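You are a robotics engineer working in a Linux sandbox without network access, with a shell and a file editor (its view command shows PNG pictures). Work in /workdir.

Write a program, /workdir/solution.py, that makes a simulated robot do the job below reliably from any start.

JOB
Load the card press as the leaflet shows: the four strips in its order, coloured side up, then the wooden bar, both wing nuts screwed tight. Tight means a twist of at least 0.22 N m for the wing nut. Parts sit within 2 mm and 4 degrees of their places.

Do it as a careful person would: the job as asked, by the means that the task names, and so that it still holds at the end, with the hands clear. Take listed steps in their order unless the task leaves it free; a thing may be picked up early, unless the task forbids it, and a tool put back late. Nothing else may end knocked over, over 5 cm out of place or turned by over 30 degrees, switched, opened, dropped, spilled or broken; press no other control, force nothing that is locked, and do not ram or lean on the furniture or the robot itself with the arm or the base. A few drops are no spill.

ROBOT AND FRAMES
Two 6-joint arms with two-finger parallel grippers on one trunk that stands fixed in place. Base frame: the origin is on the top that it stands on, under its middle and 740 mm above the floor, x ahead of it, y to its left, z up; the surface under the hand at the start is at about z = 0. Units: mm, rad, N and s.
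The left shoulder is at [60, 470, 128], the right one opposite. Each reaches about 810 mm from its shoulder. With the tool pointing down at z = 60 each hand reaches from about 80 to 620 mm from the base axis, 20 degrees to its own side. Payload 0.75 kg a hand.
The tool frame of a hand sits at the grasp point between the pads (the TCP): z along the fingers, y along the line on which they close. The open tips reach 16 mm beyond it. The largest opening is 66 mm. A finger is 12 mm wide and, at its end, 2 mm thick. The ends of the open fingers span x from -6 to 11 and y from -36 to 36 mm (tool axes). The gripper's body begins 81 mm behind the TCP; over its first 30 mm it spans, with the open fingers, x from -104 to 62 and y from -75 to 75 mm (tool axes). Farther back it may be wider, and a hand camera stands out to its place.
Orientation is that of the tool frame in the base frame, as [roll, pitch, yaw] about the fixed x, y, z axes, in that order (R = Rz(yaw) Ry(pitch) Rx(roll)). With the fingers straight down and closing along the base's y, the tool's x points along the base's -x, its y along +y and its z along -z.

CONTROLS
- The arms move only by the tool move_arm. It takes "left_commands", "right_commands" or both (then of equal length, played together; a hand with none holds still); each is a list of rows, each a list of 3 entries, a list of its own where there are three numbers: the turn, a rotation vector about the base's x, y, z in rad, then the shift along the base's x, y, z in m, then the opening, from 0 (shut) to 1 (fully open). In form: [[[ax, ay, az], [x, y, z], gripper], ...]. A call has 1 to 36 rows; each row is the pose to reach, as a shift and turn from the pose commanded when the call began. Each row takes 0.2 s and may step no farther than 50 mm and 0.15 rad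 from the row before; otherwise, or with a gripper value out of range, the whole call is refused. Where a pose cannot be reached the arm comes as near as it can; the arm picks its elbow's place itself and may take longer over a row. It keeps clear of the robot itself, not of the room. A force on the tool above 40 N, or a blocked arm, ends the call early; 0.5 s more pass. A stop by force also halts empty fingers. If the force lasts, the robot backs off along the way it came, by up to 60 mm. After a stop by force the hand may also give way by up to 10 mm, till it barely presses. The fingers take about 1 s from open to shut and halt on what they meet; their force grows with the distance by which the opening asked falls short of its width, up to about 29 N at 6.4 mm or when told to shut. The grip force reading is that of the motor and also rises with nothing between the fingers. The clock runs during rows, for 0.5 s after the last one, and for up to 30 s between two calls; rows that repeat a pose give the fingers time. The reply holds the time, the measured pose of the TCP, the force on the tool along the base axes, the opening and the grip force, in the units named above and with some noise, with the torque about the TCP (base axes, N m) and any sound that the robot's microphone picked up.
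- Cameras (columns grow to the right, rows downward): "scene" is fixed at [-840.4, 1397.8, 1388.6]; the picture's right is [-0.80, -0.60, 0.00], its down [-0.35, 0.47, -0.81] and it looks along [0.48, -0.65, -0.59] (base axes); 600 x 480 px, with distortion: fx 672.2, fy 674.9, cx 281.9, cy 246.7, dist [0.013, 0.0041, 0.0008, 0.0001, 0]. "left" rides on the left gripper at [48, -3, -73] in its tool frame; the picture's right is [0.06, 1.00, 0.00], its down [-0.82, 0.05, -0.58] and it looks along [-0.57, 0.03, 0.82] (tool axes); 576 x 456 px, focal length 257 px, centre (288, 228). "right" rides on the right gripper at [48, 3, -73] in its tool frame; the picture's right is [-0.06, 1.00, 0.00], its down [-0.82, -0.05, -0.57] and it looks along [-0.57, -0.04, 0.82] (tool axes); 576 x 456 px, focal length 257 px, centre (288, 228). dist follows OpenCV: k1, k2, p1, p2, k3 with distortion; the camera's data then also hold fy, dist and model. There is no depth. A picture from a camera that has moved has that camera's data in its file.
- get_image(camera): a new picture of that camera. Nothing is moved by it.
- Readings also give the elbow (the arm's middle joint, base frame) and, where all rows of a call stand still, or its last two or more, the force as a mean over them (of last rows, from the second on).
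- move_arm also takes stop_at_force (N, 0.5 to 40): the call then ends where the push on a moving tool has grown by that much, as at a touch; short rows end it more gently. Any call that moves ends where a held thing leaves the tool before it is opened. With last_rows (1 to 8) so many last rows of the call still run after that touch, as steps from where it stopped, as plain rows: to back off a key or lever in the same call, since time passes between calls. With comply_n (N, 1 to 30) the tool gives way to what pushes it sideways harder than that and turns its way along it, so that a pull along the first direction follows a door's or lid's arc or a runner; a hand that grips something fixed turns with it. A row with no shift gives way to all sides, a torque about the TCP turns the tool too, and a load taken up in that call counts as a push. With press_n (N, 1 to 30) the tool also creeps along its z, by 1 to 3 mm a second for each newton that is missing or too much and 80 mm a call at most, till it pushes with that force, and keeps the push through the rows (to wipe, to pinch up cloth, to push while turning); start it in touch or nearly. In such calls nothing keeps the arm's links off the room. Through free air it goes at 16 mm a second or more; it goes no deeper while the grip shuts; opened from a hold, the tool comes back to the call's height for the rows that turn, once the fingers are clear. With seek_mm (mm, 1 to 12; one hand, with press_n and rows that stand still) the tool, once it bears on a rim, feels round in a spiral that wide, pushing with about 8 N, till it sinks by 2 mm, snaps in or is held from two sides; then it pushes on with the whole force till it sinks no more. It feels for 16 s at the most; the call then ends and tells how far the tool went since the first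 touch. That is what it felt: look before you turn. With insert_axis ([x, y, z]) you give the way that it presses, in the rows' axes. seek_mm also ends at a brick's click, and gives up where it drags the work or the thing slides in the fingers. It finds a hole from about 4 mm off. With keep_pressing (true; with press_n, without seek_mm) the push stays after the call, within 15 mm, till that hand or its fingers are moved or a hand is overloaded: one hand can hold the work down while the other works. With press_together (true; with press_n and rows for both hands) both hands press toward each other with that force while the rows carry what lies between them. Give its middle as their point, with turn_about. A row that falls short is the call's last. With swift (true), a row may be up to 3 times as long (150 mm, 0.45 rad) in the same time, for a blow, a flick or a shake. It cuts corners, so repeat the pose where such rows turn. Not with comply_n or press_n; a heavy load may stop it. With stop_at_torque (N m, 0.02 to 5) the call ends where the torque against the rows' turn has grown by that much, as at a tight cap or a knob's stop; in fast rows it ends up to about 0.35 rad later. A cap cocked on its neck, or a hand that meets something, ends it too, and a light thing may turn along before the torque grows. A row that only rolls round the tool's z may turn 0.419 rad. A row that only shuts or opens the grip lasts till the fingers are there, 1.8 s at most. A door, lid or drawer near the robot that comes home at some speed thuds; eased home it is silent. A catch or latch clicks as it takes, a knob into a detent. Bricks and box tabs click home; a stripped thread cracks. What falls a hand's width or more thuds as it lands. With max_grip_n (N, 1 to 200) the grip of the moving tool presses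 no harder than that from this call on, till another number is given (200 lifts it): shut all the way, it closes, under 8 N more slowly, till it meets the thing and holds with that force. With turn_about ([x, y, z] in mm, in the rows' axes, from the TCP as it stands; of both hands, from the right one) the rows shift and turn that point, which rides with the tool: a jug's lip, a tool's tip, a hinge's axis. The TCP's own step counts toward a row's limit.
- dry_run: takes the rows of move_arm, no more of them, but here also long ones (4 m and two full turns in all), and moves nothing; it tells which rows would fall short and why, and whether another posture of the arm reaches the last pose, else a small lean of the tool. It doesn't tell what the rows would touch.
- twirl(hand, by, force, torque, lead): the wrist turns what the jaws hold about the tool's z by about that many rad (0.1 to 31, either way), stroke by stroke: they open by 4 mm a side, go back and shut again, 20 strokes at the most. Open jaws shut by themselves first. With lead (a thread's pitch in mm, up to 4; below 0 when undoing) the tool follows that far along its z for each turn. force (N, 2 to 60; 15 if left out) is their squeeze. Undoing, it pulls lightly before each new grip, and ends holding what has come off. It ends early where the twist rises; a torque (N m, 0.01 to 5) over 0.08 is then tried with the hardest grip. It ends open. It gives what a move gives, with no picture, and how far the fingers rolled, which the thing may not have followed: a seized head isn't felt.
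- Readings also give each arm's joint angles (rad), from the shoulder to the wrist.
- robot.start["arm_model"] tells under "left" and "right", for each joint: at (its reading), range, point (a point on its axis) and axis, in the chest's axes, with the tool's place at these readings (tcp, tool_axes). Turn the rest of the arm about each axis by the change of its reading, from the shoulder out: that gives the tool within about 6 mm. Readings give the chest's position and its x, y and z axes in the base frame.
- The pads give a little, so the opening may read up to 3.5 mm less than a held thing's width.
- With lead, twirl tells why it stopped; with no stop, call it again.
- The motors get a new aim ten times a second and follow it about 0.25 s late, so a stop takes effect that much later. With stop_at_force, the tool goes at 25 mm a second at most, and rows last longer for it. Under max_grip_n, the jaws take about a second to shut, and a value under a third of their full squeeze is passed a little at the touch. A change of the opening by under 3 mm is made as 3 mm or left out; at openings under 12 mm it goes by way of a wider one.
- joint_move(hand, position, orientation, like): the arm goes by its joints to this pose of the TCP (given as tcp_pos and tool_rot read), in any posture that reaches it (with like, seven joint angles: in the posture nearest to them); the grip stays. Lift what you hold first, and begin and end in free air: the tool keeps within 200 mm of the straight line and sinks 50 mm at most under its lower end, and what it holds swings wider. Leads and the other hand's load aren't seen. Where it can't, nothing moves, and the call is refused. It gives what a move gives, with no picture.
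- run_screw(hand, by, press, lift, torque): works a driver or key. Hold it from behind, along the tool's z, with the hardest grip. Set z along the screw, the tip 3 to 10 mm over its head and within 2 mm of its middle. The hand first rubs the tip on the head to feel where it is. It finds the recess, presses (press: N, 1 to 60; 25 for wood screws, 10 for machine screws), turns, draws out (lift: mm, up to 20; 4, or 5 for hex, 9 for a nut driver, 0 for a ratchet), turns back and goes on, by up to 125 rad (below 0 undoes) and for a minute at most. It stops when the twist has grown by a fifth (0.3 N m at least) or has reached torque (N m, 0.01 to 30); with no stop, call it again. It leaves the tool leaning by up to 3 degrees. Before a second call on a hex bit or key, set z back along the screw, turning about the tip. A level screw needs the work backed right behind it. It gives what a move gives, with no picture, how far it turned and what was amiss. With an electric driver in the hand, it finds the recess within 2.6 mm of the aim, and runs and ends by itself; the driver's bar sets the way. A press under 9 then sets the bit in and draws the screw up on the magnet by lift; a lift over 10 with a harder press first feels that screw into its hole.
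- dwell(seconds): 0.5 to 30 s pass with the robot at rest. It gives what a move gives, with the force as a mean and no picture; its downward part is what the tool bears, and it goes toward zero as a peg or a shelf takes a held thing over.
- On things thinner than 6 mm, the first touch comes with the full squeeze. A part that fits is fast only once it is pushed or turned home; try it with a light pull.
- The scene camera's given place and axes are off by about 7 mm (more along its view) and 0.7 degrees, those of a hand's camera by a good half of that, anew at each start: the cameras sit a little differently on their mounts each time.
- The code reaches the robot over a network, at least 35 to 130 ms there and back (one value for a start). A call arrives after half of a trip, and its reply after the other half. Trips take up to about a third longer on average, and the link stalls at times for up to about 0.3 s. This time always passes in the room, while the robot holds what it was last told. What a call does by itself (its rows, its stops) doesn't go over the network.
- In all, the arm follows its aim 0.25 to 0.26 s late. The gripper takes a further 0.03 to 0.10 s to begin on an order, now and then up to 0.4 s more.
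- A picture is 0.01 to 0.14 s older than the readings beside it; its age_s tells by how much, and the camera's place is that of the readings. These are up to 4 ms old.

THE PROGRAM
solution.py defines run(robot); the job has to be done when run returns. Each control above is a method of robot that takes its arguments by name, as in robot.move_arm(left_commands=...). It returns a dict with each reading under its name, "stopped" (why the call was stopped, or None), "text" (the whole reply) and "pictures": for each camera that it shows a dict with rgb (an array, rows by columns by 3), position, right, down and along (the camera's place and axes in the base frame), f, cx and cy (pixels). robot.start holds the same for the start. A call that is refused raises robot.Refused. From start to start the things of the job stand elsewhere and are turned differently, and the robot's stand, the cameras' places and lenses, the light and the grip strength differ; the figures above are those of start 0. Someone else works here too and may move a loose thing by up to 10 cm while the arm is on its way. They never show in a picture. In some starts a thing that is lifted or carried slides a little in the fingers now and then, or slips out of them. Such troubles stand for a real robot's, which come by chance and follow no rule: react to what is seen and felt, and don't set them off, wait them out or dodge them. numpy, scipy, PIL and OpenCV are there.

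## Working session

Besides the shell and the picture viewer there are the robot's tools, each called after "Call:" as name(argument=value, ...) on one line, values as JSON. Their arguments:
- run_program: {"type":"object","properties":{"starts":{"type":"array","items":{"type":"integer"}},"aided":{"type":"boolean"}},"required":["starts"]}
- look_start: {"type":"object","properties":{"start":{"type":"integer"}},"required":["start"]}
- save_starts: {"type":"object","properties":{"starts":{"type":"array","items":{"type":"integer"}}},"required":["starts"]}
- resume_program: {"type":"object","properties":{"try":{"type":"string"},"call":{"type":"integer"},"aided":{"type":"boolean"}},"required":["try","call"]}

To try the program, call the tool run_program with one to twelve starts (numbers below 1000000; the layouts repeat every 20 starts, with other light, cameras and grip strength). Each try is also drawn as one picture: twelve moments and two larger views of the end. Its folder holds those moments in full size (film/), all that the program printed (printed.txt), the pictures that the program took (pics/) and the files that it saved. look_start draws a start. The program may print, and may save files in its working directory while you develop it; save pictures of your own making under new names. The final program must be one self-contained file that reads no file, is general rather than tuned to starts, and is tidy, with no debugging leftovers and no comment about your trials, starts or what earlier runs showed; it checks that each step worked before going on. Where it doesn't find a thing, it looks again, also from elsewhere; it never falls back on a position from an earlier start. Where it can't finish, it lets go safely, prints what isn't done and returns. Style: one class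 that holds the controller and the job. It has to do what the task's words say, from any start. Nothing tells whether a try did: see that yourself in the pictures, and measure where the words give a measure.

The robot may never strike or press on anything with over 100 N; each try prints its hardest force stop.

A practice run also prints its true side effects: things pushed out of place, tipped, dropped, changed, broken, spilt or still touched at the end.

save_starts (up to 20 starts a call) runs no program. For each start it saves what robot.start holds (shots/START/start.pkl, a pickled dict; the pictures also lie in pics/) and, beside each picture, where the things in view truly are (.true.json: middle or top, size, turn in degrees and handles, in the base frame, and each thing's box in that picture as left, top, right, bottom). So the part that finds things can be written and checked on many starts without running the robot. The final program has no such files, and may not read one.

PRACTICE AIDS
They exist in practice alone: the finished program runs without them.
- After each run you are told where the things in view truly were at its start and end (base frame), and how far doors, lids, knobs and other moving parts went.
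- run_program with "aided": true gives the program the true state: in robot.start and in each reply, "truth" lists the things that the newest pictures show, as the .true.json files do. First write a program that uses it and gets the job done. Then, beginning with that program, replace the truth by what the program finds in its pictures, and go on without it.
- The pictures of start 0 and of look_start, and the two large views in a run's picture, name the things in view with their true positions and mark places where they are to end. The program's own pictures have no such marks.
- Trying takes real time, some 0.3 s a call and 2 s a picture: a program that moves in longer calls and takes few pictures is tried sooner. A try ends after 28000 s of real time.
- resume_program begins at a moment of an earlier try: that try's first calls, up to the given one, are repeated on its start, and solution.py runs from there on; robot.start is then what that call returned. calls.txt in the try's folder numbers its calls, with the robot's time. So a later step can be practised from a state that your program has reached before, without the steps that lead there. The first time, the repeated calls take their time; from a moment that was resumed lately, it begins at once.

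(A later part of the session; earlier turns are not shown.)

```bash
cd /workdir; cat src/a_math.py src/b_grid.py src/c_press.py
```

```text
"""Loads the card press: four strips in the leaflet's order, the bar, two wing nuts.

All work is done in the press's frame (origin under its middle, y along it, z up from the
table). Each arm calibrates itself on the printed grid of the board. Units: mm, rad, N, s.
"""
from contextlib import suppress
from itertools import product
from operator import itemgetter
from types import SimpleNamespace

import cv2
import numpy as np
from scipy import ndimage
from scipy.spatial.transform import Rotation

X, Y, Z = np.eye(3)
JOINTS = [0, 1, 3, 4, 5, 6]

BOARD_TOP = 8.0
BOARD_X, BOARD_Y = (-170.0, 130.0), (-350.0, 350.0)
GRID = 20.0
BLOCK_TOP, BAR_TOP = 36.0, 66.0
STUD_Y, STUD_TOP = 80.0, 77.0
NUT_RADIUS, NUT_TOP = 21.0, 87.0
STRIP = np.array([50.0, 190.0, 3.0])
BAR = np.array([42.0, 200.0, 18.0])
HOLE_RADIUS = 4.5
BLOCK = np.array([46.0, 216.0, 20.0])
BOSS_RADIUS, BOSS_HEIGHT = 8.0, 9.0
WING = [(7.8, 1.8), (16, 5.2), (20.3, 13.5), (20, 15), (18.3, 19), (16, 19.8), (12.2, 18.3), (7, 9)]
NUT_MIDDLE = np.array([0, 0, 10.0])
# Ways in which a nut comes to rest: the bore's tilt and the roll about it, in degrees.
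NUT_ATTITUDES = [(0, 0), (90, 0), (90, 20), (90, -20), (106, 25), (106, -25), (122, 0), (136, 0), (180, 0)]
PAGE_WIDTH, PAGE_SLOPE, PAGE_FOOT = 420.0, np.radians(60), 5.0
# The leaflet and the room behind it, as middle and half size in the page's frame.
PAGE_BOX = np.array([(0, 0, -300), (PAGE_WIDTH / 2 + 5, 400, 305)])
# Where the leaflet's steps 2 to 5 draw the strip that comes next, from the middle of its foot.
STEPS = np.array([(-50, 228, 0), (51, 228, 0), (152, 228, 0), (-151, 141, 0)], float)
# The printed colours as shares of the paper's.
INKS = {"black": (0.2, 0.2, 0.22), "blue": (0.23, 0.34, 0.64), "red": (0.7, 0.23, 0.23),
        "white": (0.92, 0.9, 0.86)}
FINGER_TIP = 16.0
FINGER = np.array([[6, 0, 16], [-6, 0, 16], [6, 2, 16], [-22, 6, -58], [22, 34, -50], [-22, 60, -58]], float)
FULL_OPENING = 66.0
# Points on the outside of the gripper: on its rail, camera, motor and wrist, then on its fingers.
HAND = np.array([(x, side * y, z) for x, y, z in (
    (12, 75, -81), (-12, 75, -81), (12, 45, -81), (-12, 45, -81), (0, 75, -105), (62, 22, -75), (62, 22, -105),
    (-55, 30, -90), (-104, 30, -100), (-104, 0, -100), (-100, 30, -150), (-50, 35, -150), (40, 30, -150),
    (0, 40, -200), (0, 25, -45), (0, 12, -10)) for side in (-1, 1)], float)
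# Boxes round what is fixed, as x, y, half width, half length and top: the board, the full stack,
# the block, the deck, its brackets, the studs, the strips' rests and the room that the nuts take.
FIXTURES = np.array(
    [(-20, 0, 150, 350, BOARD_TOP), (0, 0, 25, 100, BAR_TOP), (0, 0, 23, 108, BLOCK_TOP), (0, 0, 40, 115, 16)]
    + [(side * x, end * y, *size) for side in (-1, 1) for end in (-1, 1)
       for x, y, *size in ((45, 103, 4, 14, 18), (37, 120, 12, 4, 18))]
    + [(0, y, 5, 5, STUD_TOP) for y in (-STUD_Y, STUD_Y)]
    + [(x, y, 18, 5, 18) for x in (-15, 75) for y in (-295, -185, 185, 295)]
    + [(0, y, NUT_RADIUS, NUT_RADIUS, NUT_TOP) for y in (-STUD_Y, STUD_Y)], float)
# Posts round the trunk and the arms' feet, as x, y, radius and height in the base frame.
POSTS = np.array([(0, 0, 50, 60), (0, 0, 35, 120), (-25, 0, 35, 400), (60, 470, 68, 300), (60, -470, 68, 300),
                  (60, 470, 112, 12), (60, -470, 112, 12)], float)


# ---------------------------------------------------------------- frames

def turn(vector):
    return cv2.Rodrigues(np.asarray(vector, float))[0]


def frame(rotation=np.eye(3), place=(0, 0, 0)):
    pose = np.eye(4)
    pose[:3, :3], pose[:3, 3] = rotation, place
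    return pose


def squared(matrix):
    """The rotation nearest to a rounded matrix."""
    left, _, right = np.linalg.svd(matrix)
    return left @ right


def inverse(pose):
    return frame(pose[:3, :3].T, -pose[:3, :3].T @ pose[:3, 3])


def carry(pose, points):
    return np.asarray(points, float) @ pose[:3, :3].T + pose[:3, 3]


def offset(start, end):
    """Turn and shift from one pose to another, along the outer axes."""
    spin = Rotation.from_matrix(end[:3, :3] @ start[:3, :3].T).as_rotvec()
    return np.r_[spin, end[:3, 3] - start[:3, 3]]


def nudged(pose, step):
    return frame(turn(step[:3]) @ pose[:3, :3], pose[:3, 3] + step[3:])


def shifted(pose, shift):
    return frame(pose[:3, :3], pose[:3, 3] + shift)


def withdrawn(pose, by):
    return shifted(pose, -by * pose[:3, 2])


def downward(place, yaw, lean=0.0):
    """Fingers down, the camera on the side opposite to yaw; lean tips the hand off that side."""
    return frame(turn(yaw * Z) @ np.diag([-1.0, 1, -1]) @ turn(lean * Y), place)


def spread(angle, length):
    return np.diag([np.radians(angle) ** 2] * 3 + [length ** 2] * 3)


def unit(vectors):
    return vectors / np.maximum(np.linalg.norm(vectors, axis=-1, keepdims=True), 1e-12)


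def wrapped(angle):
    return (angle + np.pi) % (2 * np.pi) - np.pi


def ground_under(points, stack_top=BAR_TOP, margin=0.0):
    """The height of the table, or of what is fixed on it, under each point."""
    boxes = FIXTURES[:-2].copy()
    boxes[1, 4] = stack_top
    under = (np.abs(points[..., None, :2] - boxes[:, :2]) < boxes[:, 2:4] + margin).all(-1)
    return (under * boxes[:, 4]).max(-1)


def finger_points(opening):
    """Points all over the fingers, in the tool's frame."""
    up, across, out, side = np.array(list(product((0, 8, 20, 32, 44, 56, 68, 80), np.linspace(-1, 1, 5),
                                                  np.linspace(0, 1, 4), (-1, 1)))).T
    return np.c_[across * (6 + 0.25 * up), side * (opening / 2 + out * (2 + 0.5 * up)), FINGER_TIP - up]


# ---------------------------------------------------------------- arm kinematics

def chain(arm, joints):
    """The tool's pose as the robot reads it, with each joint's axis and a point on it."""
    link, axes, points = np.eye(4), [], []
    for axis, point, angle in zip(arm.axes, arm.points, joints - arm.zero):
        axes.append(link[:3, :3] @ axis)
        points.append(carry(link, point))
        rotation = turn(axis * angle)
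        link = link @ frame(rotation, point - rotation @ point)
    return link @ arm.tool, np.array(axes), np.array(points)


def jacobian(place, axes, points):
    return np.r_[axes.T, np.cross(axes, place - points).T]


def solve_joints(arm, pose, joints):
    """Joint angles near the given ones for a read pose, and the distance that is left."""
    scale = np.array([200.0] * 3 + [1.0] * 3)
    for _ in range(40):
        tool, axes, points = chain(arm, joints)
        miss = offset(tool, pose) * scale
        if np.abs(miss).max() < 0.01:
            break
        slope = jacobian(tool[:3, 3], axes, points) * scale[:, None]
        step = np.linalg.solve(slope.T @ slope + 25 * np.eye(6), slope.T @ miss)
        joints = joints + step / max(1.0, np.abs(step).max() / 0.5)
    return joints, np.linalg.norm(miss)


def read_joints(arm, reply):
    """Joint angles from the rounded readings, refined by the tool's pose."""
    joints = np.array(reply[arm.name + "_joint angles"])[JOINTS]
    pose = frame(Rotation.from_euler("xyz", reply[arm.name + "_tool_rot"]).as_matrix(),
                 reply[arm.name + "_tcp_pos"])
    tool, axes, points = chain(arm, joints)
    scale = np.array([1500.0] * 3 + [10.0] * 3)
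    slope = jacobian(tool[:3, 3], axes, points) * scale[:, None]
    return joints + np.linalg.solve(slope.T @ slope + 1500.0 ** 2 * np.eye(6),
                                    slope.T @ (offset(tool, pose) * scale))


def footing(arm):
    """From the arm's read frame to the press's. arm.errors holds, three numbers each, the
    foot's turn and shift, then six joint offsets, then the camera's turn and shift."""
    rotation = turn(arm.errors[:3])
    return frame(rotation, arm.points[0] - rotation @ arm.points[0] + arm.errors[3:6])


def true_tool(arm, joints):
    return footing(arm) @ chain(arm, joints + arm.errors[6:12])[0]


def true_mount(arm):
    return nudged(arm.mount, arm.errors[12:])


def true_camera(arm, joints):
    """The camera's pose in the press's frame, and how it depends on the arm's errors."""
    foot = footing(arm)
    tool, axes, points = chain(arm, joints + arm.errors[6:12])
    tool = foot @ tool
    camera = tool @ true_mount(arm)
    place = camera[:3, 3]
    slope = np.zeros((6, 18))
    slope[:, :3] = jacobian(place, np.eye(3), carry(foot, arm.points[0]))
    slope[3:, 3:6] = np.eye(3)
    slope[:, 6:12] = jacobian(place, axes @ foot[:3, :3].T, carry(foot, points))
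    slope[:3, 12:15] = slope[3:, 15:] = tool[:3, :3]
    return camera, slope


def calibrate(arm):
    """Fits the arm's errors to all the camera poses that were measured on the grid."""
    prior = np.diag(1 / np.r_[0.004, 0.004, 0.03, 100, 100, 2, [0.03] * 6, [0.008] * 3, [3] * 3] ** 2)
    for _ in range(3):
        normal, pull = prior.copy(), prior @ (arm.guess - arm.errors)
        for joints, seen, weight in arm.fixes:
            camera, slope = true_camera(arm, joints)
            miss = offset(camera, seen)
            weight = weight / (1 + miss @ weight @ miss / 30)
            normal += slope.T @ weight @ slope
            pull += slope.T @ weight @ miss
        arm.errors = arm.errors + np.linalg.solve(normal, pull)
    arm.doubt = np.linalg.inv(normal)


def weight_sag(arm, joints):
    """How far the joints come to rest off their aims, on average."""
    tool, axes, points = chain(arm, joints)
    levers = np.array([(points[2] - points[1]) / 300, (points[4] - points[2]) / 300, tool[:3, 2]])
    upper, fore, hand = (axes @ np.cross(Z, levers).T).T
    return np.array([0, 17 * upper[1] + 11 * fore[1] + 3.3 * hand[1], 9.6 * fore[2], 9 * hand[3],
                     4 * hand[4], 0]) / 1000

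# ---------------------------------------------------------------- pictures

def project(view, points):
    local = (np.asarray(points, float) - view.pose[:3, 3]) @ view.pose[:3, :3]
    return view.focal * local[..., :2] / np.maximum(local[..., 2:], 1e-3) + view.centre


def sight(view, pixels):
    """Rays through pixels, in the camera's axes."""
    flat = (np.asarray(pixels, float) - view.centre) / view.focal
    return np.concatenate([flat, np.ones_like(flat[..., :1])], -1)


def on_level(view, pixels, height):
    rays = sight(view, pixels) @ view.pose[:3, :3].T
    reach = (height - view.pose[2, 3]) / np.minimum(rays[..., 2:], -1e-3)
    return view.pose[:3, 3] + rays * reach


def sample(image, pixels):
    """The image's values at an array of pixel places (zero outside)."""
    shape = pixels.shape[:-1]
    flat = np.clip(pixels.reshape(-1, 2), -9, 9999).astype(np.float32)
    flat = np.concatenate([flat, np.zeros((-len(flat) % 256, 2), np.float32)]).reshape(-1, 256, 2)
    values = cv2.remap(image, flat, None, cv2.INTER_LINEAR)
    return values.reshape(-1, *image.shape[2:])[:int(np.prod(shape))].reshape(shape + image.shape[2:])


def grid_marks(view):
    """Points on thin light lines over a grey ground: their pixels and directions."""
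    grey = cv2.GaussianBlur(np.log(view.rgb.astype(np.float32).mean(2) + 12), (0, 0), 0.9)
    gx, gy = (cv2.Sobel(grey, -1, *order, scale=1 / 8) for order in ((1, 0), (0, 1)))
    gxx, gxy, gyy = (cv2.Sobel(grey, -1, *order, scale=1 / 4) for order in ((2, 0), (1, 1), (0, 2)))
    crest = np.maximum(-(gxx + gyy), 0)
    cos2, sin2, size = (cv2.GaussianBlur(part * crest, (0, 0), 1.5)
                        for part in ((gxx - gyy) / 2, gxy, np.hypot((gxx - gyy) / 2, gxy)))
    angle = np.arctan2(sin2, cos2) / 2
    nx, ny = -np.sin(angle), np.cos(angle)
    bend = -(gxx * nx * nx + 2 * gxy * nx * ny + gyy * ny * ny)
    aside = (gx * nx + gy * ny) / np.maximum(bend, 1e-9)
    soft = cv2.GaussianBlur(view.rgb, (0, 0), 2).astype(np.float32)
    ground = ((soft[..., 0] - soft[..., 2] < 0.22 * soft.mean(2)) & (soft.mean(2) > 45)
              & (np.ptp(soft, axis=2) < 0.45 * soft.max(2)))
    found = ((np.abs(aside) * np.maximum(np.abs(nx), np.abs(ny)) <= 0.5) & (bend > 0.005)
             & (cv2.erode(ground.astype(np.uint8), np.ones((5, 5))) > 0)
             & (np.hypot(cos2, sin2) > 0.6 * size)
             & (cv2.GaussianBlur(np.hypot(gx, gy), (0, 0), 1.5) < 0.02 + bend))
    found[:3] = found[-3:] = found[:, :3] = found[:, -3:] = False
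    _, labels, stats, _ = cv2.connectedComponentsWithStats(found.astype(np.uint8))
    found &= stats[labels, cv2.CC_STAT_AREA] >= 6
    rows, columns = np.nonzero(found)
    return (np.c_[columns + (aside * nx)[found], rows + (aside * ny)[found]],
            np.c_[ny[found], -nx[found]])


def grid_family(rays, directions, rotation):
    """For each mark, the axis that is constant along its line: 0 for x, 1 for y."""
    along = np.c_[directions, np.zeros(len(rays))] @ rotation.T
    along -= rays * along[:, 2:] / np.minimum(rays[:, 2:], -1e-3)
    return (np.abs(along[:, 0]) > np.abs(along[:, 1])).astype(int)


def rough_on_grid(view, pixels, directions):
    """The camera's pose from the grid alone, up to whole cells."""
    rotation, place = view.pose[:3, :3], view.pose[:3, 3]
    local = sight(view, pixels)
    steep = unit(local @ rotation.T)[:, 2] < -0.4
    pixels, directions, local = pixels[steep], directions[steep], local[steep]
    drawn = np.zeros(view.rgb.shape[:2], np.uint8)
    drawn[tuple(np.round(pixels[:, ::-1]).astype(int).T)] = 255
    lines = cv2.HoughLinesP(drawn, 1, np.pi / 360, 22, minLineLength=35, maxLineGap=8)
    if lines is None:
        return view.pose
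    lines = lines.reshape(-1, 2, 2).astype(float)
    normals = unit(np.cross(sight(view, lines[:, 0]), sight(view, lines[:, 1])))
    lengths = np.linalg.norm(lines[:, 0] - lines[:, 1], axis=1)
    for width in (0.1, 0.1, 0.06, 0.04, 0.03, 0.02, 0.015, 0.015):
        turned = normals @ rotation.T
        axes = np.eye(3)[np.abs(turned[:, :2]).argmin(1)]
        miss, slope = (turned * axes).sum(1), np.cross(turned, axes)
        weights = (lengths / 50) ** 2 / (1 + (miss / width) ** 2) ** 2
        rotation = turn(-np.linalg.solve(slope.T @ (slope * weights[:, None]) + 0.05 * np.eye(3),
                                         slope.T @ (weights * miss))) @ rotation
    rays = local @ rotation.T
    family = grid_family(rays, directions, rotation)
    across = rays[np.arange(len(rays)), family] / -rays[:, 2]
    heights = place[2] - BOARD_TOP + np.arange(-20, 20, 0.5)
    waves = np.array([np.exp(2j * np.pi / GRID * heights[:, None] * across[family == axis]).sum(1)
                      for axis in (0, 1)])
    best = np.abs(waves).sum(0).argmax()
    spot = GRID / 2 - np.angle(waves[:, best]) * GRID / (2 * np.pi)
    spot += np.round((place[:2] - spot) / GRID) * GRID
    return frame(rotation, np.r_[spot, heights[best] + BOARD_TOP])


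def fit_on_grid(view, pixels, directions, start, doubt):
    """Refines a camera pose on the grid's lines.

    Returns the pose, what the picture alone tells of it (an inverse covariance), and
    whether the lines agree with it."""
    local, each = sight(view, pixels), np.arange(len(pixels))
    pose, prior = start, np.linalg.inv(doubt)
    for step in range(14):
        rotation, place = pose[:3, :3], pose[:3, 3]
        rays = local @ rotation.T
        family = grid_family(rays, directions, rotation)
        spots = place + rays * (BOARD_TOP - place[2]) / np.minimum(rays[:, 2:], -1e-3)
        spots[each, family] = np.floor(spots[each, family] / GRID) * GRID + GRID / 2
        lines = np.eye(3)[1 - family]
        normals = np.cross(lines, spots - place)
        seen = normals @ rotation
        scale = view.focal / np.hypot(seen[:, 0], seen[:, 1])
        miss = (seen * local).sum(1) * scale
        slope = np.c_[np.cross(rays, normals), np.cross(lines, rays)] * scale[:, None]
        gap = GRID * np.abs(slope[each, 3 + family])
        usable = ((rays[:, 2] < -0.25) & (gap > 5) & on_board(spots, -8)
                  & (np.abs((seen[:, :2] * directions).sum(1)) * scale < 0.2 * view.focal)
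                  & ((np.abs(spots[:, 0]) > 52) | (np.abs(spots[:, 1]) > 127)))
        width = np.sqrt(((slope @ doubt) * slope).sum(1) * 0.4 ** step + 0.3 ** 2)
        weights = 0.1 * usable * (width < 0.3 * gap) / (1 + (miss / (2 * width)) ** 2) ** 2 / width ** 2
        told = slope.T @ (slope * weights[:, None])
        pose = nudged(pose, -np.linalg.solve(told + prior,
                                             slope.T @ (weights * miss) + prior @ offset(start, pose)))
    good = usable & (np.abs(miss) < 0.6)
    agrees = good.sum() > 0.7 * usable.sum() and np.bincount(family[good], minlength=2).min() > 60
    return pose, told, agrees


def on_board(points, margin=0.0):
    x, y = points[..., 0], points[..., 1]
    return ((x > BOARD_X[0] - margin) & (x < BOARD_X[1] + margin)
            & (y > BOARD_Y[0] - margin) & (y < BOARD_Y[1] + margin))


def warmth(rgb):
    """High on wood, low on the grey board and on steel."""
    colour = rgb.astype(np.float32) + 8
    return (colour[..., 0] - colour[..., 2]) / colour.sum(-1)


def press_cell(view):
    """Where the press's middle lies in the frame of a view that is right up to whole cells.

    Each mark is a spot on the wooden block or brackets, a grey spot beside it, and their height."""
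    marks = [(10, 103, 10, 120, BLOCK_TOP), (45, 98, 60, 98, 18), (45, 110, 60, 110, 18), (45, 104, 45, 80, 18),
             (31, 120, 31, 133, 18), (43, 120, 43, 133, 18), (33, 120, 14, 120, 18)]
    pairs = [([side * x, end * y, z], [side * grey_x, end * grey_y, z])
             for (x, y, grey_x, grey_y, z), side, end in product(marks, (-1, 1), (-1, 1))]
    cells = np.array([(x, y, 0) for x in range(100, 560, 20) for y in range(-300, 320, 20)])
    pixels = project(view, cells[:, None, None] + np.array(pairs))
    values = sample(cv2.GaussianBlur(warmth(view.rgb), (0, 0), 1), pixels)
    seen = sample(1 - view.fingers, pixels).all(2)
    scores = ((np.clip((values[..., 0] - values[..., 1]) / 0.07, -1, 1) * seen).sum(1)
              / np.maximum(seen.sum(1), 0.7 * len(pairs)))
    second, best = np.argsort(scores)[-2:]
    return cells[best] if scores[best] > max(0.5, scores[second] + 0.15) else None
```

```bash
cd /workdir; cat src/l_const.py src/m_ctrl.py
```

```text
DITHER = np.array([9, 20, -16, 5, 6, 10]) / 1000
TRAVEL = 130.0
TOUCH = 6.0
BOSS_GRIP = 0.5
TIPPING = np.radians(54)
LAYING_SLOPE = np.radians(55)
# Lanes of the board beside the press, as x and a cost: the bar and the nuts tend to lie in the near one.
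LANES = [(90, 0), (-90, 4)]
NUT_SCORE = 0.36
LEAD_IN = 4.0
FIRST_TURN = 4.8
# The opening at which the fingers straddle a nut's boss, how far they roll from there till
# they meet its wings, and the wrist's roll at the end of a stroke.
FORK, FORK_PLAY, STROKE_END = 24.0, 0.95, 2.05
TWIST = 0.42
ATTEMPTS = 12
SEARCH_RADII = (1.4, 1.8, 2.5, 1.8, 3.0)
# Places to look from, for the left arm and mirrored for the right: x, y, z, yaw, lean.
PRESS_VIEWS = [(-30, 100, 210, -0.2, 0.1), (0, 110, 160, -1.0, 0.0), (-90, 60, 240, 0.0, 0.0),
               (40, 170, 200, -1.0, -0.2), (-60, 180, 250, -0.3, 0.2), (-90, 0, 200, -0.6, -0.2)]
SURVEY = [(-40, 110, 160, -0.4, 0.1), (-20, 100, 150, -1.1, 0.0), (0, 110, 140, -1.7, -0.2),
          (-30, 260, 140, -2.1, 0.4), (-70, 200, 140, 1.4, 0.2)]
OVERVIEWS = [(-130, 60, 220, 0.0, 0.3), (-70, 250, 230, 0.0, 0.4), (30, 230, 190, -1.57, 0.25)]
NUT_VIEWS = [(10, 70, 190, -3.0, 0.1), (10, 250, 190, -3.0, 0.1), (-90, 190, 170, -3.0, 0.25),
             (-100, 230, 170, 1.57, 0.2)]
LEAFLET_VIEWS = [(-50, 40, 190, 0.0, -0.6), (-10, 110, 170, -0.2, -0.7), (-30, 120, 170, 0.3, -0.6)]


class CardPressJob:
    """The controller of both arms, and the job."""

    def __init__(self, robot):
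        self.robot = robot
        self.troubles = (RuntimeError, ValueError, cv2.error, robot.Refused)
        self.left, self.right = self.arms = [self.make_arm("left", 1), self.make_arm("right", -1)]
        self.press = self.page = None
        self.calibrated = False
        self.stack_top = BLOCK_TOP
        self.sightings = []

    def make_arm(self, name, side):
        start = self.robot.start
        model, picture = start["arm_model"][name], start["pictures"][name]
        chest = frame(squared(np.array(start["chest axes"]).T), np.round(start["chest position"]))
        arm = SimpleNamespace(
            name=name, side=side, zero=np.array(model["at"])[JOINTS],
            limits=np.array(model["range"])[JOINTS],
            axes=unit(np.array(model["axis"])[JOINTS]) @ chest[:3, :3].T,
            points=carry(chest, np.array(model["point"])[JOINTS]),
            tool=chest @ frame(squared(np.array(model["tool_axes"]).T), model["tcp"]),
            errors=np.zeros(18), guess=np.zeros(18), fixes=[], doubt=None,
            opening=start[name + "_opening"], grip=1.0, trim=np.zeros(6), parked=False, overviews=[],
            adrift=True, source=None, threaded=False)
        arm.joints = read_joints(arm, start)
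        arm.mount = inverse(chain(arm, arm.joints)[0]) @ self.read_camera(picture)
        arm.aim = arm.joints - weight_sag(arm, arm.joints)
        return arm

    # ------------------------------------------------------------ moving

    def act(self, control, **arguments):
        reply = getattr(self.robot, control)(**arguments)
        for arm in self.arms:
            arm.joints, arm.opening = read_joints(arm, reply), reply[arm.name + "_opening"]
            arm.force = np.array(reply[arm.name + "_wrist_force"])
            arm.torque = np.array(reply[arm.name + "_ft_torque"])
        return reply

    def pose(self, arm):
        return true_tool(arm, arm.joints)

    def sag(self, arm, joints):
        return weight_sag(arm, joints) + arm.trim

    def posture(self, arm, pose, near=None):
        """The joint readings at which the tool truly has this pose, or None if out of reach."""
        read = inverse(footing(arm)) @ pose
        if near is None:
            reach = read[:3, 3] - 200 * read[:3, 2] - arm.points[0]
            bearing, yaw = np.arctan2(reach[1], reach[0]), np.arctan2(-read[0, 1], read[1, 1])
            near = np.array([-arm.side * bearing, 0.2, 1.5, 0, 1.4, arm.side * wrapped(yaw - bearing)])
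        joints, miss = solve_joints(arm, read, near + arm.errors[6:12])
        joints = joints - arm.errors[6:12]
        free = (joints > arm.limits[:, 0] + 0.06) & (joints < arm.limits[:, 1] - 0.06)
        return joints if miss < 0.5 and free.all() and joints[2] > 0.5 and joints[4] > 0.25 else None

    @staticmethod
    def rows(arm, aims):
        start, spin, rows = chain(arm, arm.aim)[0], np.zeros(3), []
        for aim in aims:
            step = offset(start, chain(arm, aim)[0])
            spin = min(step[:3], step[:3] - 2 * np.pi * unit(step[:3]), key=lambda way: np.linalg.norm(way - spin))
            rows.append([spin.tolist(), (step[3:] / 1000).tolist(), arm.grip])
        return {arm.name + "_commands": rows}

    def play(self, arm, aims, **options):
        """Sends a list of joint aims as rows. Returns whether all of them were played."""
        arm.parked = False
        for first in range(0, len(aims), 36):
            batch = aims[first:first + 36]
            reply = self.act("move_arm", **self.rows(arm, batch), **options)
            arm.aim, stop = batch[-1], reply["stopped"]
            if stop:
                arm.aim, arm.adrift = arm.joints, True
                if "left the tool" in stop:
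                    arm.source = None
                if "torque grew" not in stop:
                    raise RuntimeError(f"the {arm.name} hand was {stop}")
                return False
            if "out of reach" in reply["text"]:
                arm.aim, arm.adrift = arm.joints - self.sag(arm, arm.joints), True
                return False
        return True

    def anchor(self, arm):
        """Commands the aim outright: rows count from the commanded pose, which a stop leaves in doubt."""
        tool, like = chain(arm, arm.aim)[0], np.zeros(7)
        like[JOINTS] = arm.aim
        with suppress(self.robot.Refused):
            self.act("joint_move", hand=arm.name, position=tool[:3, 3].tolist(), like=like.tolist(),
                     orientation=Rotation.from_matrix(tool[:3, :3]).as_euler("xyz").tolist())
            arm.adrift = False

    def between(self, arm, start, end, stride):
        """Joint aims from one to another, no farther apart than a row may step."""
        count = 1
        while True:
            aims = [start + (end - start) * k / count for k in range(count + 1)]
            tools = [chain(arm, aim)[0] for aim in aims]
            steps = np.array([offset(a, b) for a, b in zip(tools, tools[1:])])
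            excess = max(np.linalg.norm(steps[:, :3], axis=1).max() / 0.14,
                         np.linalg.norm(steps[:, 3:], axis=1).max() / stride)
            if excess <= 1:
                return aims[1:]
            count = int(np.ceil(count * excess))

    def reach(self, arm, pose, near=None):
        joints = self.posture(arm, pose, near)
        if joints is None:
            raise RuntimeError(f"the {arm.name} hand cannot reach {pose[:3, 3].round()}")
        return joints - self.sag(arm, joints)

    def way(self, arm, start, pose):
        """Joint aims from one to a pose: by the joints, but never under the straight line."""
        aims = [start] + self.between(arm, start, self.reach(arm, pose), 40.0)
        tools = [true_tool(arm, aim + self.sag(arm, aim)) for aim in aims]
        for k, height in enumerate(np.linspace(tools[0][2, 3], tools[-1][2, 3], len(aims))):
            dip = height - tools[k][2, 3]
            lifted = self.posture(arm, shifted(tools[k], dip * Z), aims[k]) if dip > 1 else None
            if lifted is not None:
                aims[k] = lifted - self.sag(arm, lifted)
        return aims[1:]

    def over(self, arm, pose):
        """The pose lifted above all things, or as far as the arm reaches."""
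        for lift in np.arange(TRAVEL - pose[2, 3], 0, -10):
            if self.posture(arm, shifted(pose, lift * Z)) is not None:
                return shifted(pose, lift * Z)
        return pose

    def go(self, arm, *poses):
        """Goes through free air to one pose after another, and eases in to each."""
        if arm.adrift:
            self.anchor(arm)
        arm.trim, aims = np.zeros(6), [arm.aim]
        for pose in poses:
            for aim in self.way(arm, aims[-1], pose):
                aims += self.between(arm, aims[-1], aim, 48.0)
            aims[-1:] = [0.25 * aims[-2] + 0.75 * aims[-1], aims[-1], aims[-1]]
        self.play(arm, aims[1:])

    def come_down(self, arm, *poses):
        """Goes over all things to low poses."""
        self.rise(arm, TRAVEL)
        self.go(arm, self.over(arm, poses[0]), *poses)

    def line(self, arm, pose, stride):
        """Joint aims that take the tool straight to a pose."""
        start = true_tool(arm, arm.aim + self.sag(arm, arm.aim))
        way = offset(start, pose)
        count = int(max(np.linalg.norm(way[3:]) / stride, np.linalg.norm(way[:3]) / 0.12)) + 1
        return [self.reach(arm, nudged(start, way * k / count), arm.aim) for k in range(1, count + 1)]

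    def glide(self, arm, pose, stride=15.0):
        aims = self.line(arm, pose, stride)
        self.play(arm, aims + aims[-1:])

    def shaken(self, aims, strength=1.0, fade=8):
        """The aims with a dither that breaks the joints' friction and dies away at the end."""
        aims = list(aims) + [aims[-1]] * fade
        sizes = np.minimum(1, np.arange(len(aims))[::-1] / max(fade, 1)) * strength
        return [aim + DITHER * size * (-1) ** k for k, (aim, size) in enumerate(zip(aims, sizes))]

    def settle(self, arm, pose, within=1.0, tries=4):
        """Brings the tool close to a nearby pose, with further tries while it is far off."""
        for done in range(1, tries + 3):
            self.play(arm, self.shaken(self.line(arm, pose, 10.0), 1.6, 12))
            miss, push = np.linalg.norm(offset(self.pose(arm), pose)[3:]), np.linalg.norm(arm.force)
            if miss > 5 and push > 1.5 * TOUCH:
                raise RuntimeError(f"something is in the {arm.name} hand's way")
            if push < TOUCH:
                lag = arm.joints - arm.aim - self.sag(arm, arm.joints)
                arm.trim = np.clip(arm.trim + lag * 1.4 / (1 + done), -0.04, 0.04)
            if miss < (within if done < tries else 3):
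                break

    def touch_down(self, arm, pose):
        """Lowers the tool from just over a pose till it bears on something, and takes the push off."""
        for depth in (4, 8):
            self.play(arm, self.shaken(self.line(arm, shifted(pose, -depth * Z), 1.0)))
            height = self.pose(arm)[2, 3] - pose[2, 3]
            if height > 2 - depth:
                break
        self.play(arm, self.shaken(self.line(arm, shifted(pose, (height - 0.7) * Z), 1.0)))

    def feel_down(self, arm, touching, radius, depth):
        """Lowers the tool past the pose at which what it holds touches the studs' tips, circling
        with a light push so that the holes find them."""
        self.settle(arm, shifted(touching, 4 * Z), 0.9, 3)
        rows = np.arange(32)
        heights = np.interp(rows, [0, 6, 26, 31], [3, -2, -5, -depth])
        asides = np.interp(rows, [6, 10, 26, 30], [0, radius, radius, 0]) * np.exp(0.65j * rows)
        # A push makes the soft arm slide away from its foot.
        asides -= np.interp(rows, [0, 6, 26, 31], [0.3, 0.8, 1.5, 0]) * np.exp(1j * self.bearing(arm, touching[:3, 3]))
        self.play(arm, self.shaken([self.reach(arm, shifted(touching, [aside.real, aside.imag, height]), arm.aim)
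                                    for aside, height in zip(asides, heights)], 1.2, 4))

    def set_grip(self, arm, opening, force=None):
        options = {} if force is None else {"max_grip_n": force}
        arm.grip = float(np.clip(opening / FULL_OPENING, 0, 1))
        self.play(arm, [arm.aim] * 3, **options)

    # ------------------------------------------------------------ planning

    def bearing(self, arm, spot):
        way = spot - carry(footing(arm), arm.points[0])
        return np.arctan2(way[1], way[0])

    def nearest_arms(self, spot):
        return sorted(self.arms, key=lambda arm: np.linalg.norm(spot - carry(footing(arm), arm.points[0])))

    def headroom(self, points):
        """How far points stay from the press, the strips' rests, the leaflet and the robot's feet."""
        from_boxes = np.abs(points[:, None] - FIXTURES[1:, :3] * [1, 1, 0]) - FIXTURES[1:, 2:]
        base = carry(inverse(footing(self.left)), points)[:, None]
        from_page = np.abs(carry(inverse(self.page), base) - PAGE_BOX[0]) - PAGE_BOX[1]
        from_posts = np.stack([np.linalg.norm(base[..., :2] - POSTS[:, :2], axis=2) - POSTS[:, 2],
                               base[..., 2] - POSTS[:, 3]], 2)
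        return min(np.linalg.norm(np.maximum(gaps, 0), axis=2).min() for gaps in (from_boxes, from_page, from_posts))

    def too_low(self, pose, opening, margin=1.0):
        """How far the fingers would stand in the table, in what is fixed on it or in a fitted nut."""
        points = carry(pose, finger_points(opening))
        ground = ground_under(points, self.stack_top, margin)
        for stud in self.fitted_studs():
            ground[np.linalg.norm((points - stud)[:, :2], axis=1) < NUT_RADIUS + margin] = NUT_TOP
        return (ground - points[:, 2]).max()

    def fitted_studs(self):
        return [self.stud(arm, BAR_TOP) for arm in self.arms if arm.threaded]

    def awkwardness(self, arm, poses, hand=HAND):
        """A cost of going to all these poses; infinite where one is out of reach or has no room."""
        rooms = [self.headroom(carry(pose, hand)) for pose in poses]
        if min(rooms) < 4:
            return np.inf
        cost = 0.0
        for pose, room in zip(poses, rooms):
            joints = self.posture(arm, pose)
            if joints is None:
                return np.inf
            cost += (8 * max(0, 0.95 - joints[2]) + 4 * max(0, 0.7 - joints[4]) + 0.1 * joints[5] ** 2
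                     + max(0, 28 - room) ** 2 / 60)
        return cost

    def allowed(self, arm, poses, dither=0.0):
        """Whether, with the other arm parked, the robot would let this one come down to these poses
        in turn and shake at the last."""
        self.park(self.other(arm))
        aims = [arm.aim]
        for pose in [self.over(arm, poses[0])] + poses:
            way = self.way(arm, aims[-1], pose)
            aims += way[::-(len(way) // 7 + 1)][::-1]
        aims += [aims[-1] + side * dither * DITHER for side in (-1, 1)]
        return "every row is in reach" in self.robot.dry_run(**self.rows(arm, aims[1:]))["text"]

    # ------------------------------------------------------------ looking

    @staticmethod
    def read_camera(picture):
        axes = np.array([picture["right"], picture["down"], picture["along"]]).T
        return frame(squared(axes), picture["position"])

    def snap(self, arm):
        """A picture from the hand, posed as the arm's calibration has it."""
        picture = self.robot.get_image(camera=arm.name)["pictures"][arm.name]
        joints = solve_joints(arm, self.read_camera(picture) @ inverse(arm.mount), arm.joints)[0]
        return SimpleNamespace(
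            rgb=np.ascontiguousarray(picture["rgb"], np.uint8), focal=picture["f"], joints=joints,
            centre=np.array([picture["cx"], picture["cy"]]) - 0.5, pose=true_camera(arm, joints)[0],
            opening=arm.opening)

    def look(self, arm):
        """A picture from the hand; the grid in it improves the arm's calibration."""
        view = self.snap(arm)
        pixels, directions = grid_marks(view)
        slope = true_camera(arm, view.joints)[1]
        doubt = slope @ arm.doubt @ slope.T + spread(0.1, 0.3)
        sure = np.trace(doubt[:3, :3]) < np.radians(0.7) ** 2
        if len(pixels) > 200 and not (sure and self.take_fix(arm, view, pixels, directions, view.pose, doubt)):
            self.take_fix(arm, view, pixels, directions, rough_on_grid(view, pixels, directions), spread(0.7, 1.5))
        view.tones = np.log(cv2.GaussianBlur(view.rgb.astype(np.float32), (0, 0), 0.6) + 40)
        return self.pose_view(arm, view)

    @staticmethod
    def pose_view(arm, view):
        view.pose, view.tool = true_camera(arm, view.joints)[0], true_tool(arm, view.joints)
        view.fingers = finger_mask(view)
        return view

    def take_fix(self, arm, view, pixels, directions, start, doubt):
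        pose = fit_on_grid(view, pixels, directions, start, doubt)[0]
        pose, told, agrees = fit_on_grid(view, pixels, directions, pose, spread(0.5, 1.5))
        if agrees:
            spot = np.median(on_level(view, pixels, BOARD_TOP), axis=0)
            if self.calibrated and np.linalg.norm((carry(pose @ inverse(view.pose), spot) - spot)[:2]) > 2.5:
                self.calibrated = False
                raise RuntimeError("the board has shifted")
            weight = np.linalg.inv(np.linalg.inv(told + 1e-6 * np.eye(6)) + spread(0.03, 0.12))
            arm.fixes.append((view.joints, pose, weight))
            calibrate(arm)
        return agrees

    def find_press(self, arm):
        """Ties the arm's frame to the press, looking from one place after another."""
        other = self.other(arm)
        middle = -other.guess[3:6] if other.fixes else np.array([320.0, 0, 0])
        for _ in self.visit(arm, PRESS_VIEWS, middle):
            view = self.pose_view(arm, self.snap(arm))
            pixels, directions = grid_marks(view)
            if len(pixels) < 200:
                continue
            view.pose = rough_on_grid(view, pixels, directions)
            cell = press_cell(view)
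            if cell is None:
                continue
            arm.errors[3:6] = arm.guess[3:6] = -cell
            if self.take_fix(arm, view, pixels, directions, shifted(view.pose, -cell), spread(0.7, 1.5)):
                return
            arm.errors[:] = arm.guess[:] = 0
        raise RuntimeError("the press was not found")

    def park(self, arm):
        if not arm.parked:
            self.rise(arm, TRAVEL)
            self.go(arm, footing(arm) @ downward(arm.points[0] * [1, 1, 0] + [220, 0, 230], 0))
            arm.parked = True

    def rise(self, arm, height):
        """Takes the tool straight up to a height, or as far as the arm reaches."""
        pose = self.pose(arm)
        for lift in np.arange(height - pose[2, 3], 5, -10):
            if self.posture(arm, shifted(pose, lift * Z), arm.joints) is not None:
                self.glide(arm, shifted(pose, lift * Z), 25.0)
                return

    def other(self, arm):
        return self.left if arm is self.right else self.right

    def take_turn(self, arm):
        """Clears the other arm out of the way and lifts this one over all things, its hand open."""
        self.park(self.other(arm))
        self.rise(arm, TRAVEL)
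        if arm.grip < 1:
            self.set_grip(arm, FULL_OPENING, 200)

    def visit(self, arm, spots, origin=0.0):
        """Goes to each of these places that the arm reaches."""
        self.take_turn(arm)
        for x, y, z, yaw, lean in spots:
            for closer in (0, 30, 60):
                place = origin + np.array([x, arm.side * (y + closer), z - closer / 2])
                pose = downward(place, arm.side * yaw, lean)
                if self.posture(arm, pose) is not None:
                    self.go(arm, pose)
                    yield pose
                    break

    def overview(self, arm, spots):
        return (self.look(arm) for _ in self.visit(arm, spots))

    def survey(self, arm):
        """Looks at the arm's half of the table from varied postures, which calibrates it."""
        arm.errors, arm.guess, arm.fixes = np.zeros(18), np.zeros(18), []
        self.find_press(arm)
        views = list(self.overview(arm, SURVEY + OVERVIEWS))
        if len(arm.fixes) < 5:
            raise RuntimeError(f"the {arm.name} arm could not be calibrated")
        for view in views:
            self.pose_view(arm, view)
        arm.overviews = views[-len(OVERVIEWS):]
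        return views[:3]

    def get_bearings(self):
        views = [view for arm in self.arms for view in self.survey(arm)]
        if self.press is None:
            self.measure_press(views)
        self.calibrated = True

    def measure_press(self, views):
        """Finds how the press lies in its brackets."""
        flat = np.diag([1e-8, 1e-8, 1e-4, 1, 1, 0.01])
        block = frame(place=(BLOCK_TOP - BLOCK[2] / 2) * Z)
        pose, in_sight, gaps = fit_outline(views, slab_outline(BLOCK, False), block, flat, (4, 3, 2, 2))
        if (gaps < 1).sum() < 0.6 * in_sight.sum():
            raise RuntimeError("the press could not be measured")
        self.press = frame(turn(offset(block, pose)[2] * Z), pose[:3, 3] * [1, 1, 0])

    def read_leaflet(self):
        views = []
        for arm in (self.right, self.left) * 2:
            views = views[-len(LEAFLET_VIEWS):] + list(self.overview(arm, LEAFLET_VIEWS))
            page = find_page(views)
            order = None if page is None else read_order(views, page)
            if order is not None:
                self.page = inverse(footing(self.left)) @ page
                return order
        raise RuntimeError("the leaflet could not be read")

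    def let_go(self, arm):
        """Sets down what the hand holds where it was taken from, and lifts the hand."""
        if arm.source is not None and arm.opening > 4:
            self.come_down(arm, shifted(arm.source, 60 * Z))
            self.settle(arm, shifted(arm.source, 15 * Z), 2.0, 2)
            self.play(arm, self.shaken(self.line(arm, shifted(arm.source, 1.5 * Z), 2.0)))
        self.release(arm, 16)
        self.rise(arm, TRAVEL)

    def release(self, arm, by):
        arm.source = None
        self.set_grip(arm, arm.opening + by, 200)

    def free_hands(self):
        for arm in self.arms:
            if not arm.parked:
                self.let_go(arm)

    def insist(self, step, *arguments):
        """Does a step; where it fails, frees the hands and does it anew."""
        for attempt in range(1, ATTEMPTS + 1):
            try:
                if attempt > 1:
                    self.free_hands()
                if not self.calibrated:
                    self.get_bearings()
                return step(*arguments)
            except self.troubles as trouble:
                if attempt == ATTEMPTS:
                    raise
                print(f"Trying again: {trouble}")
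```

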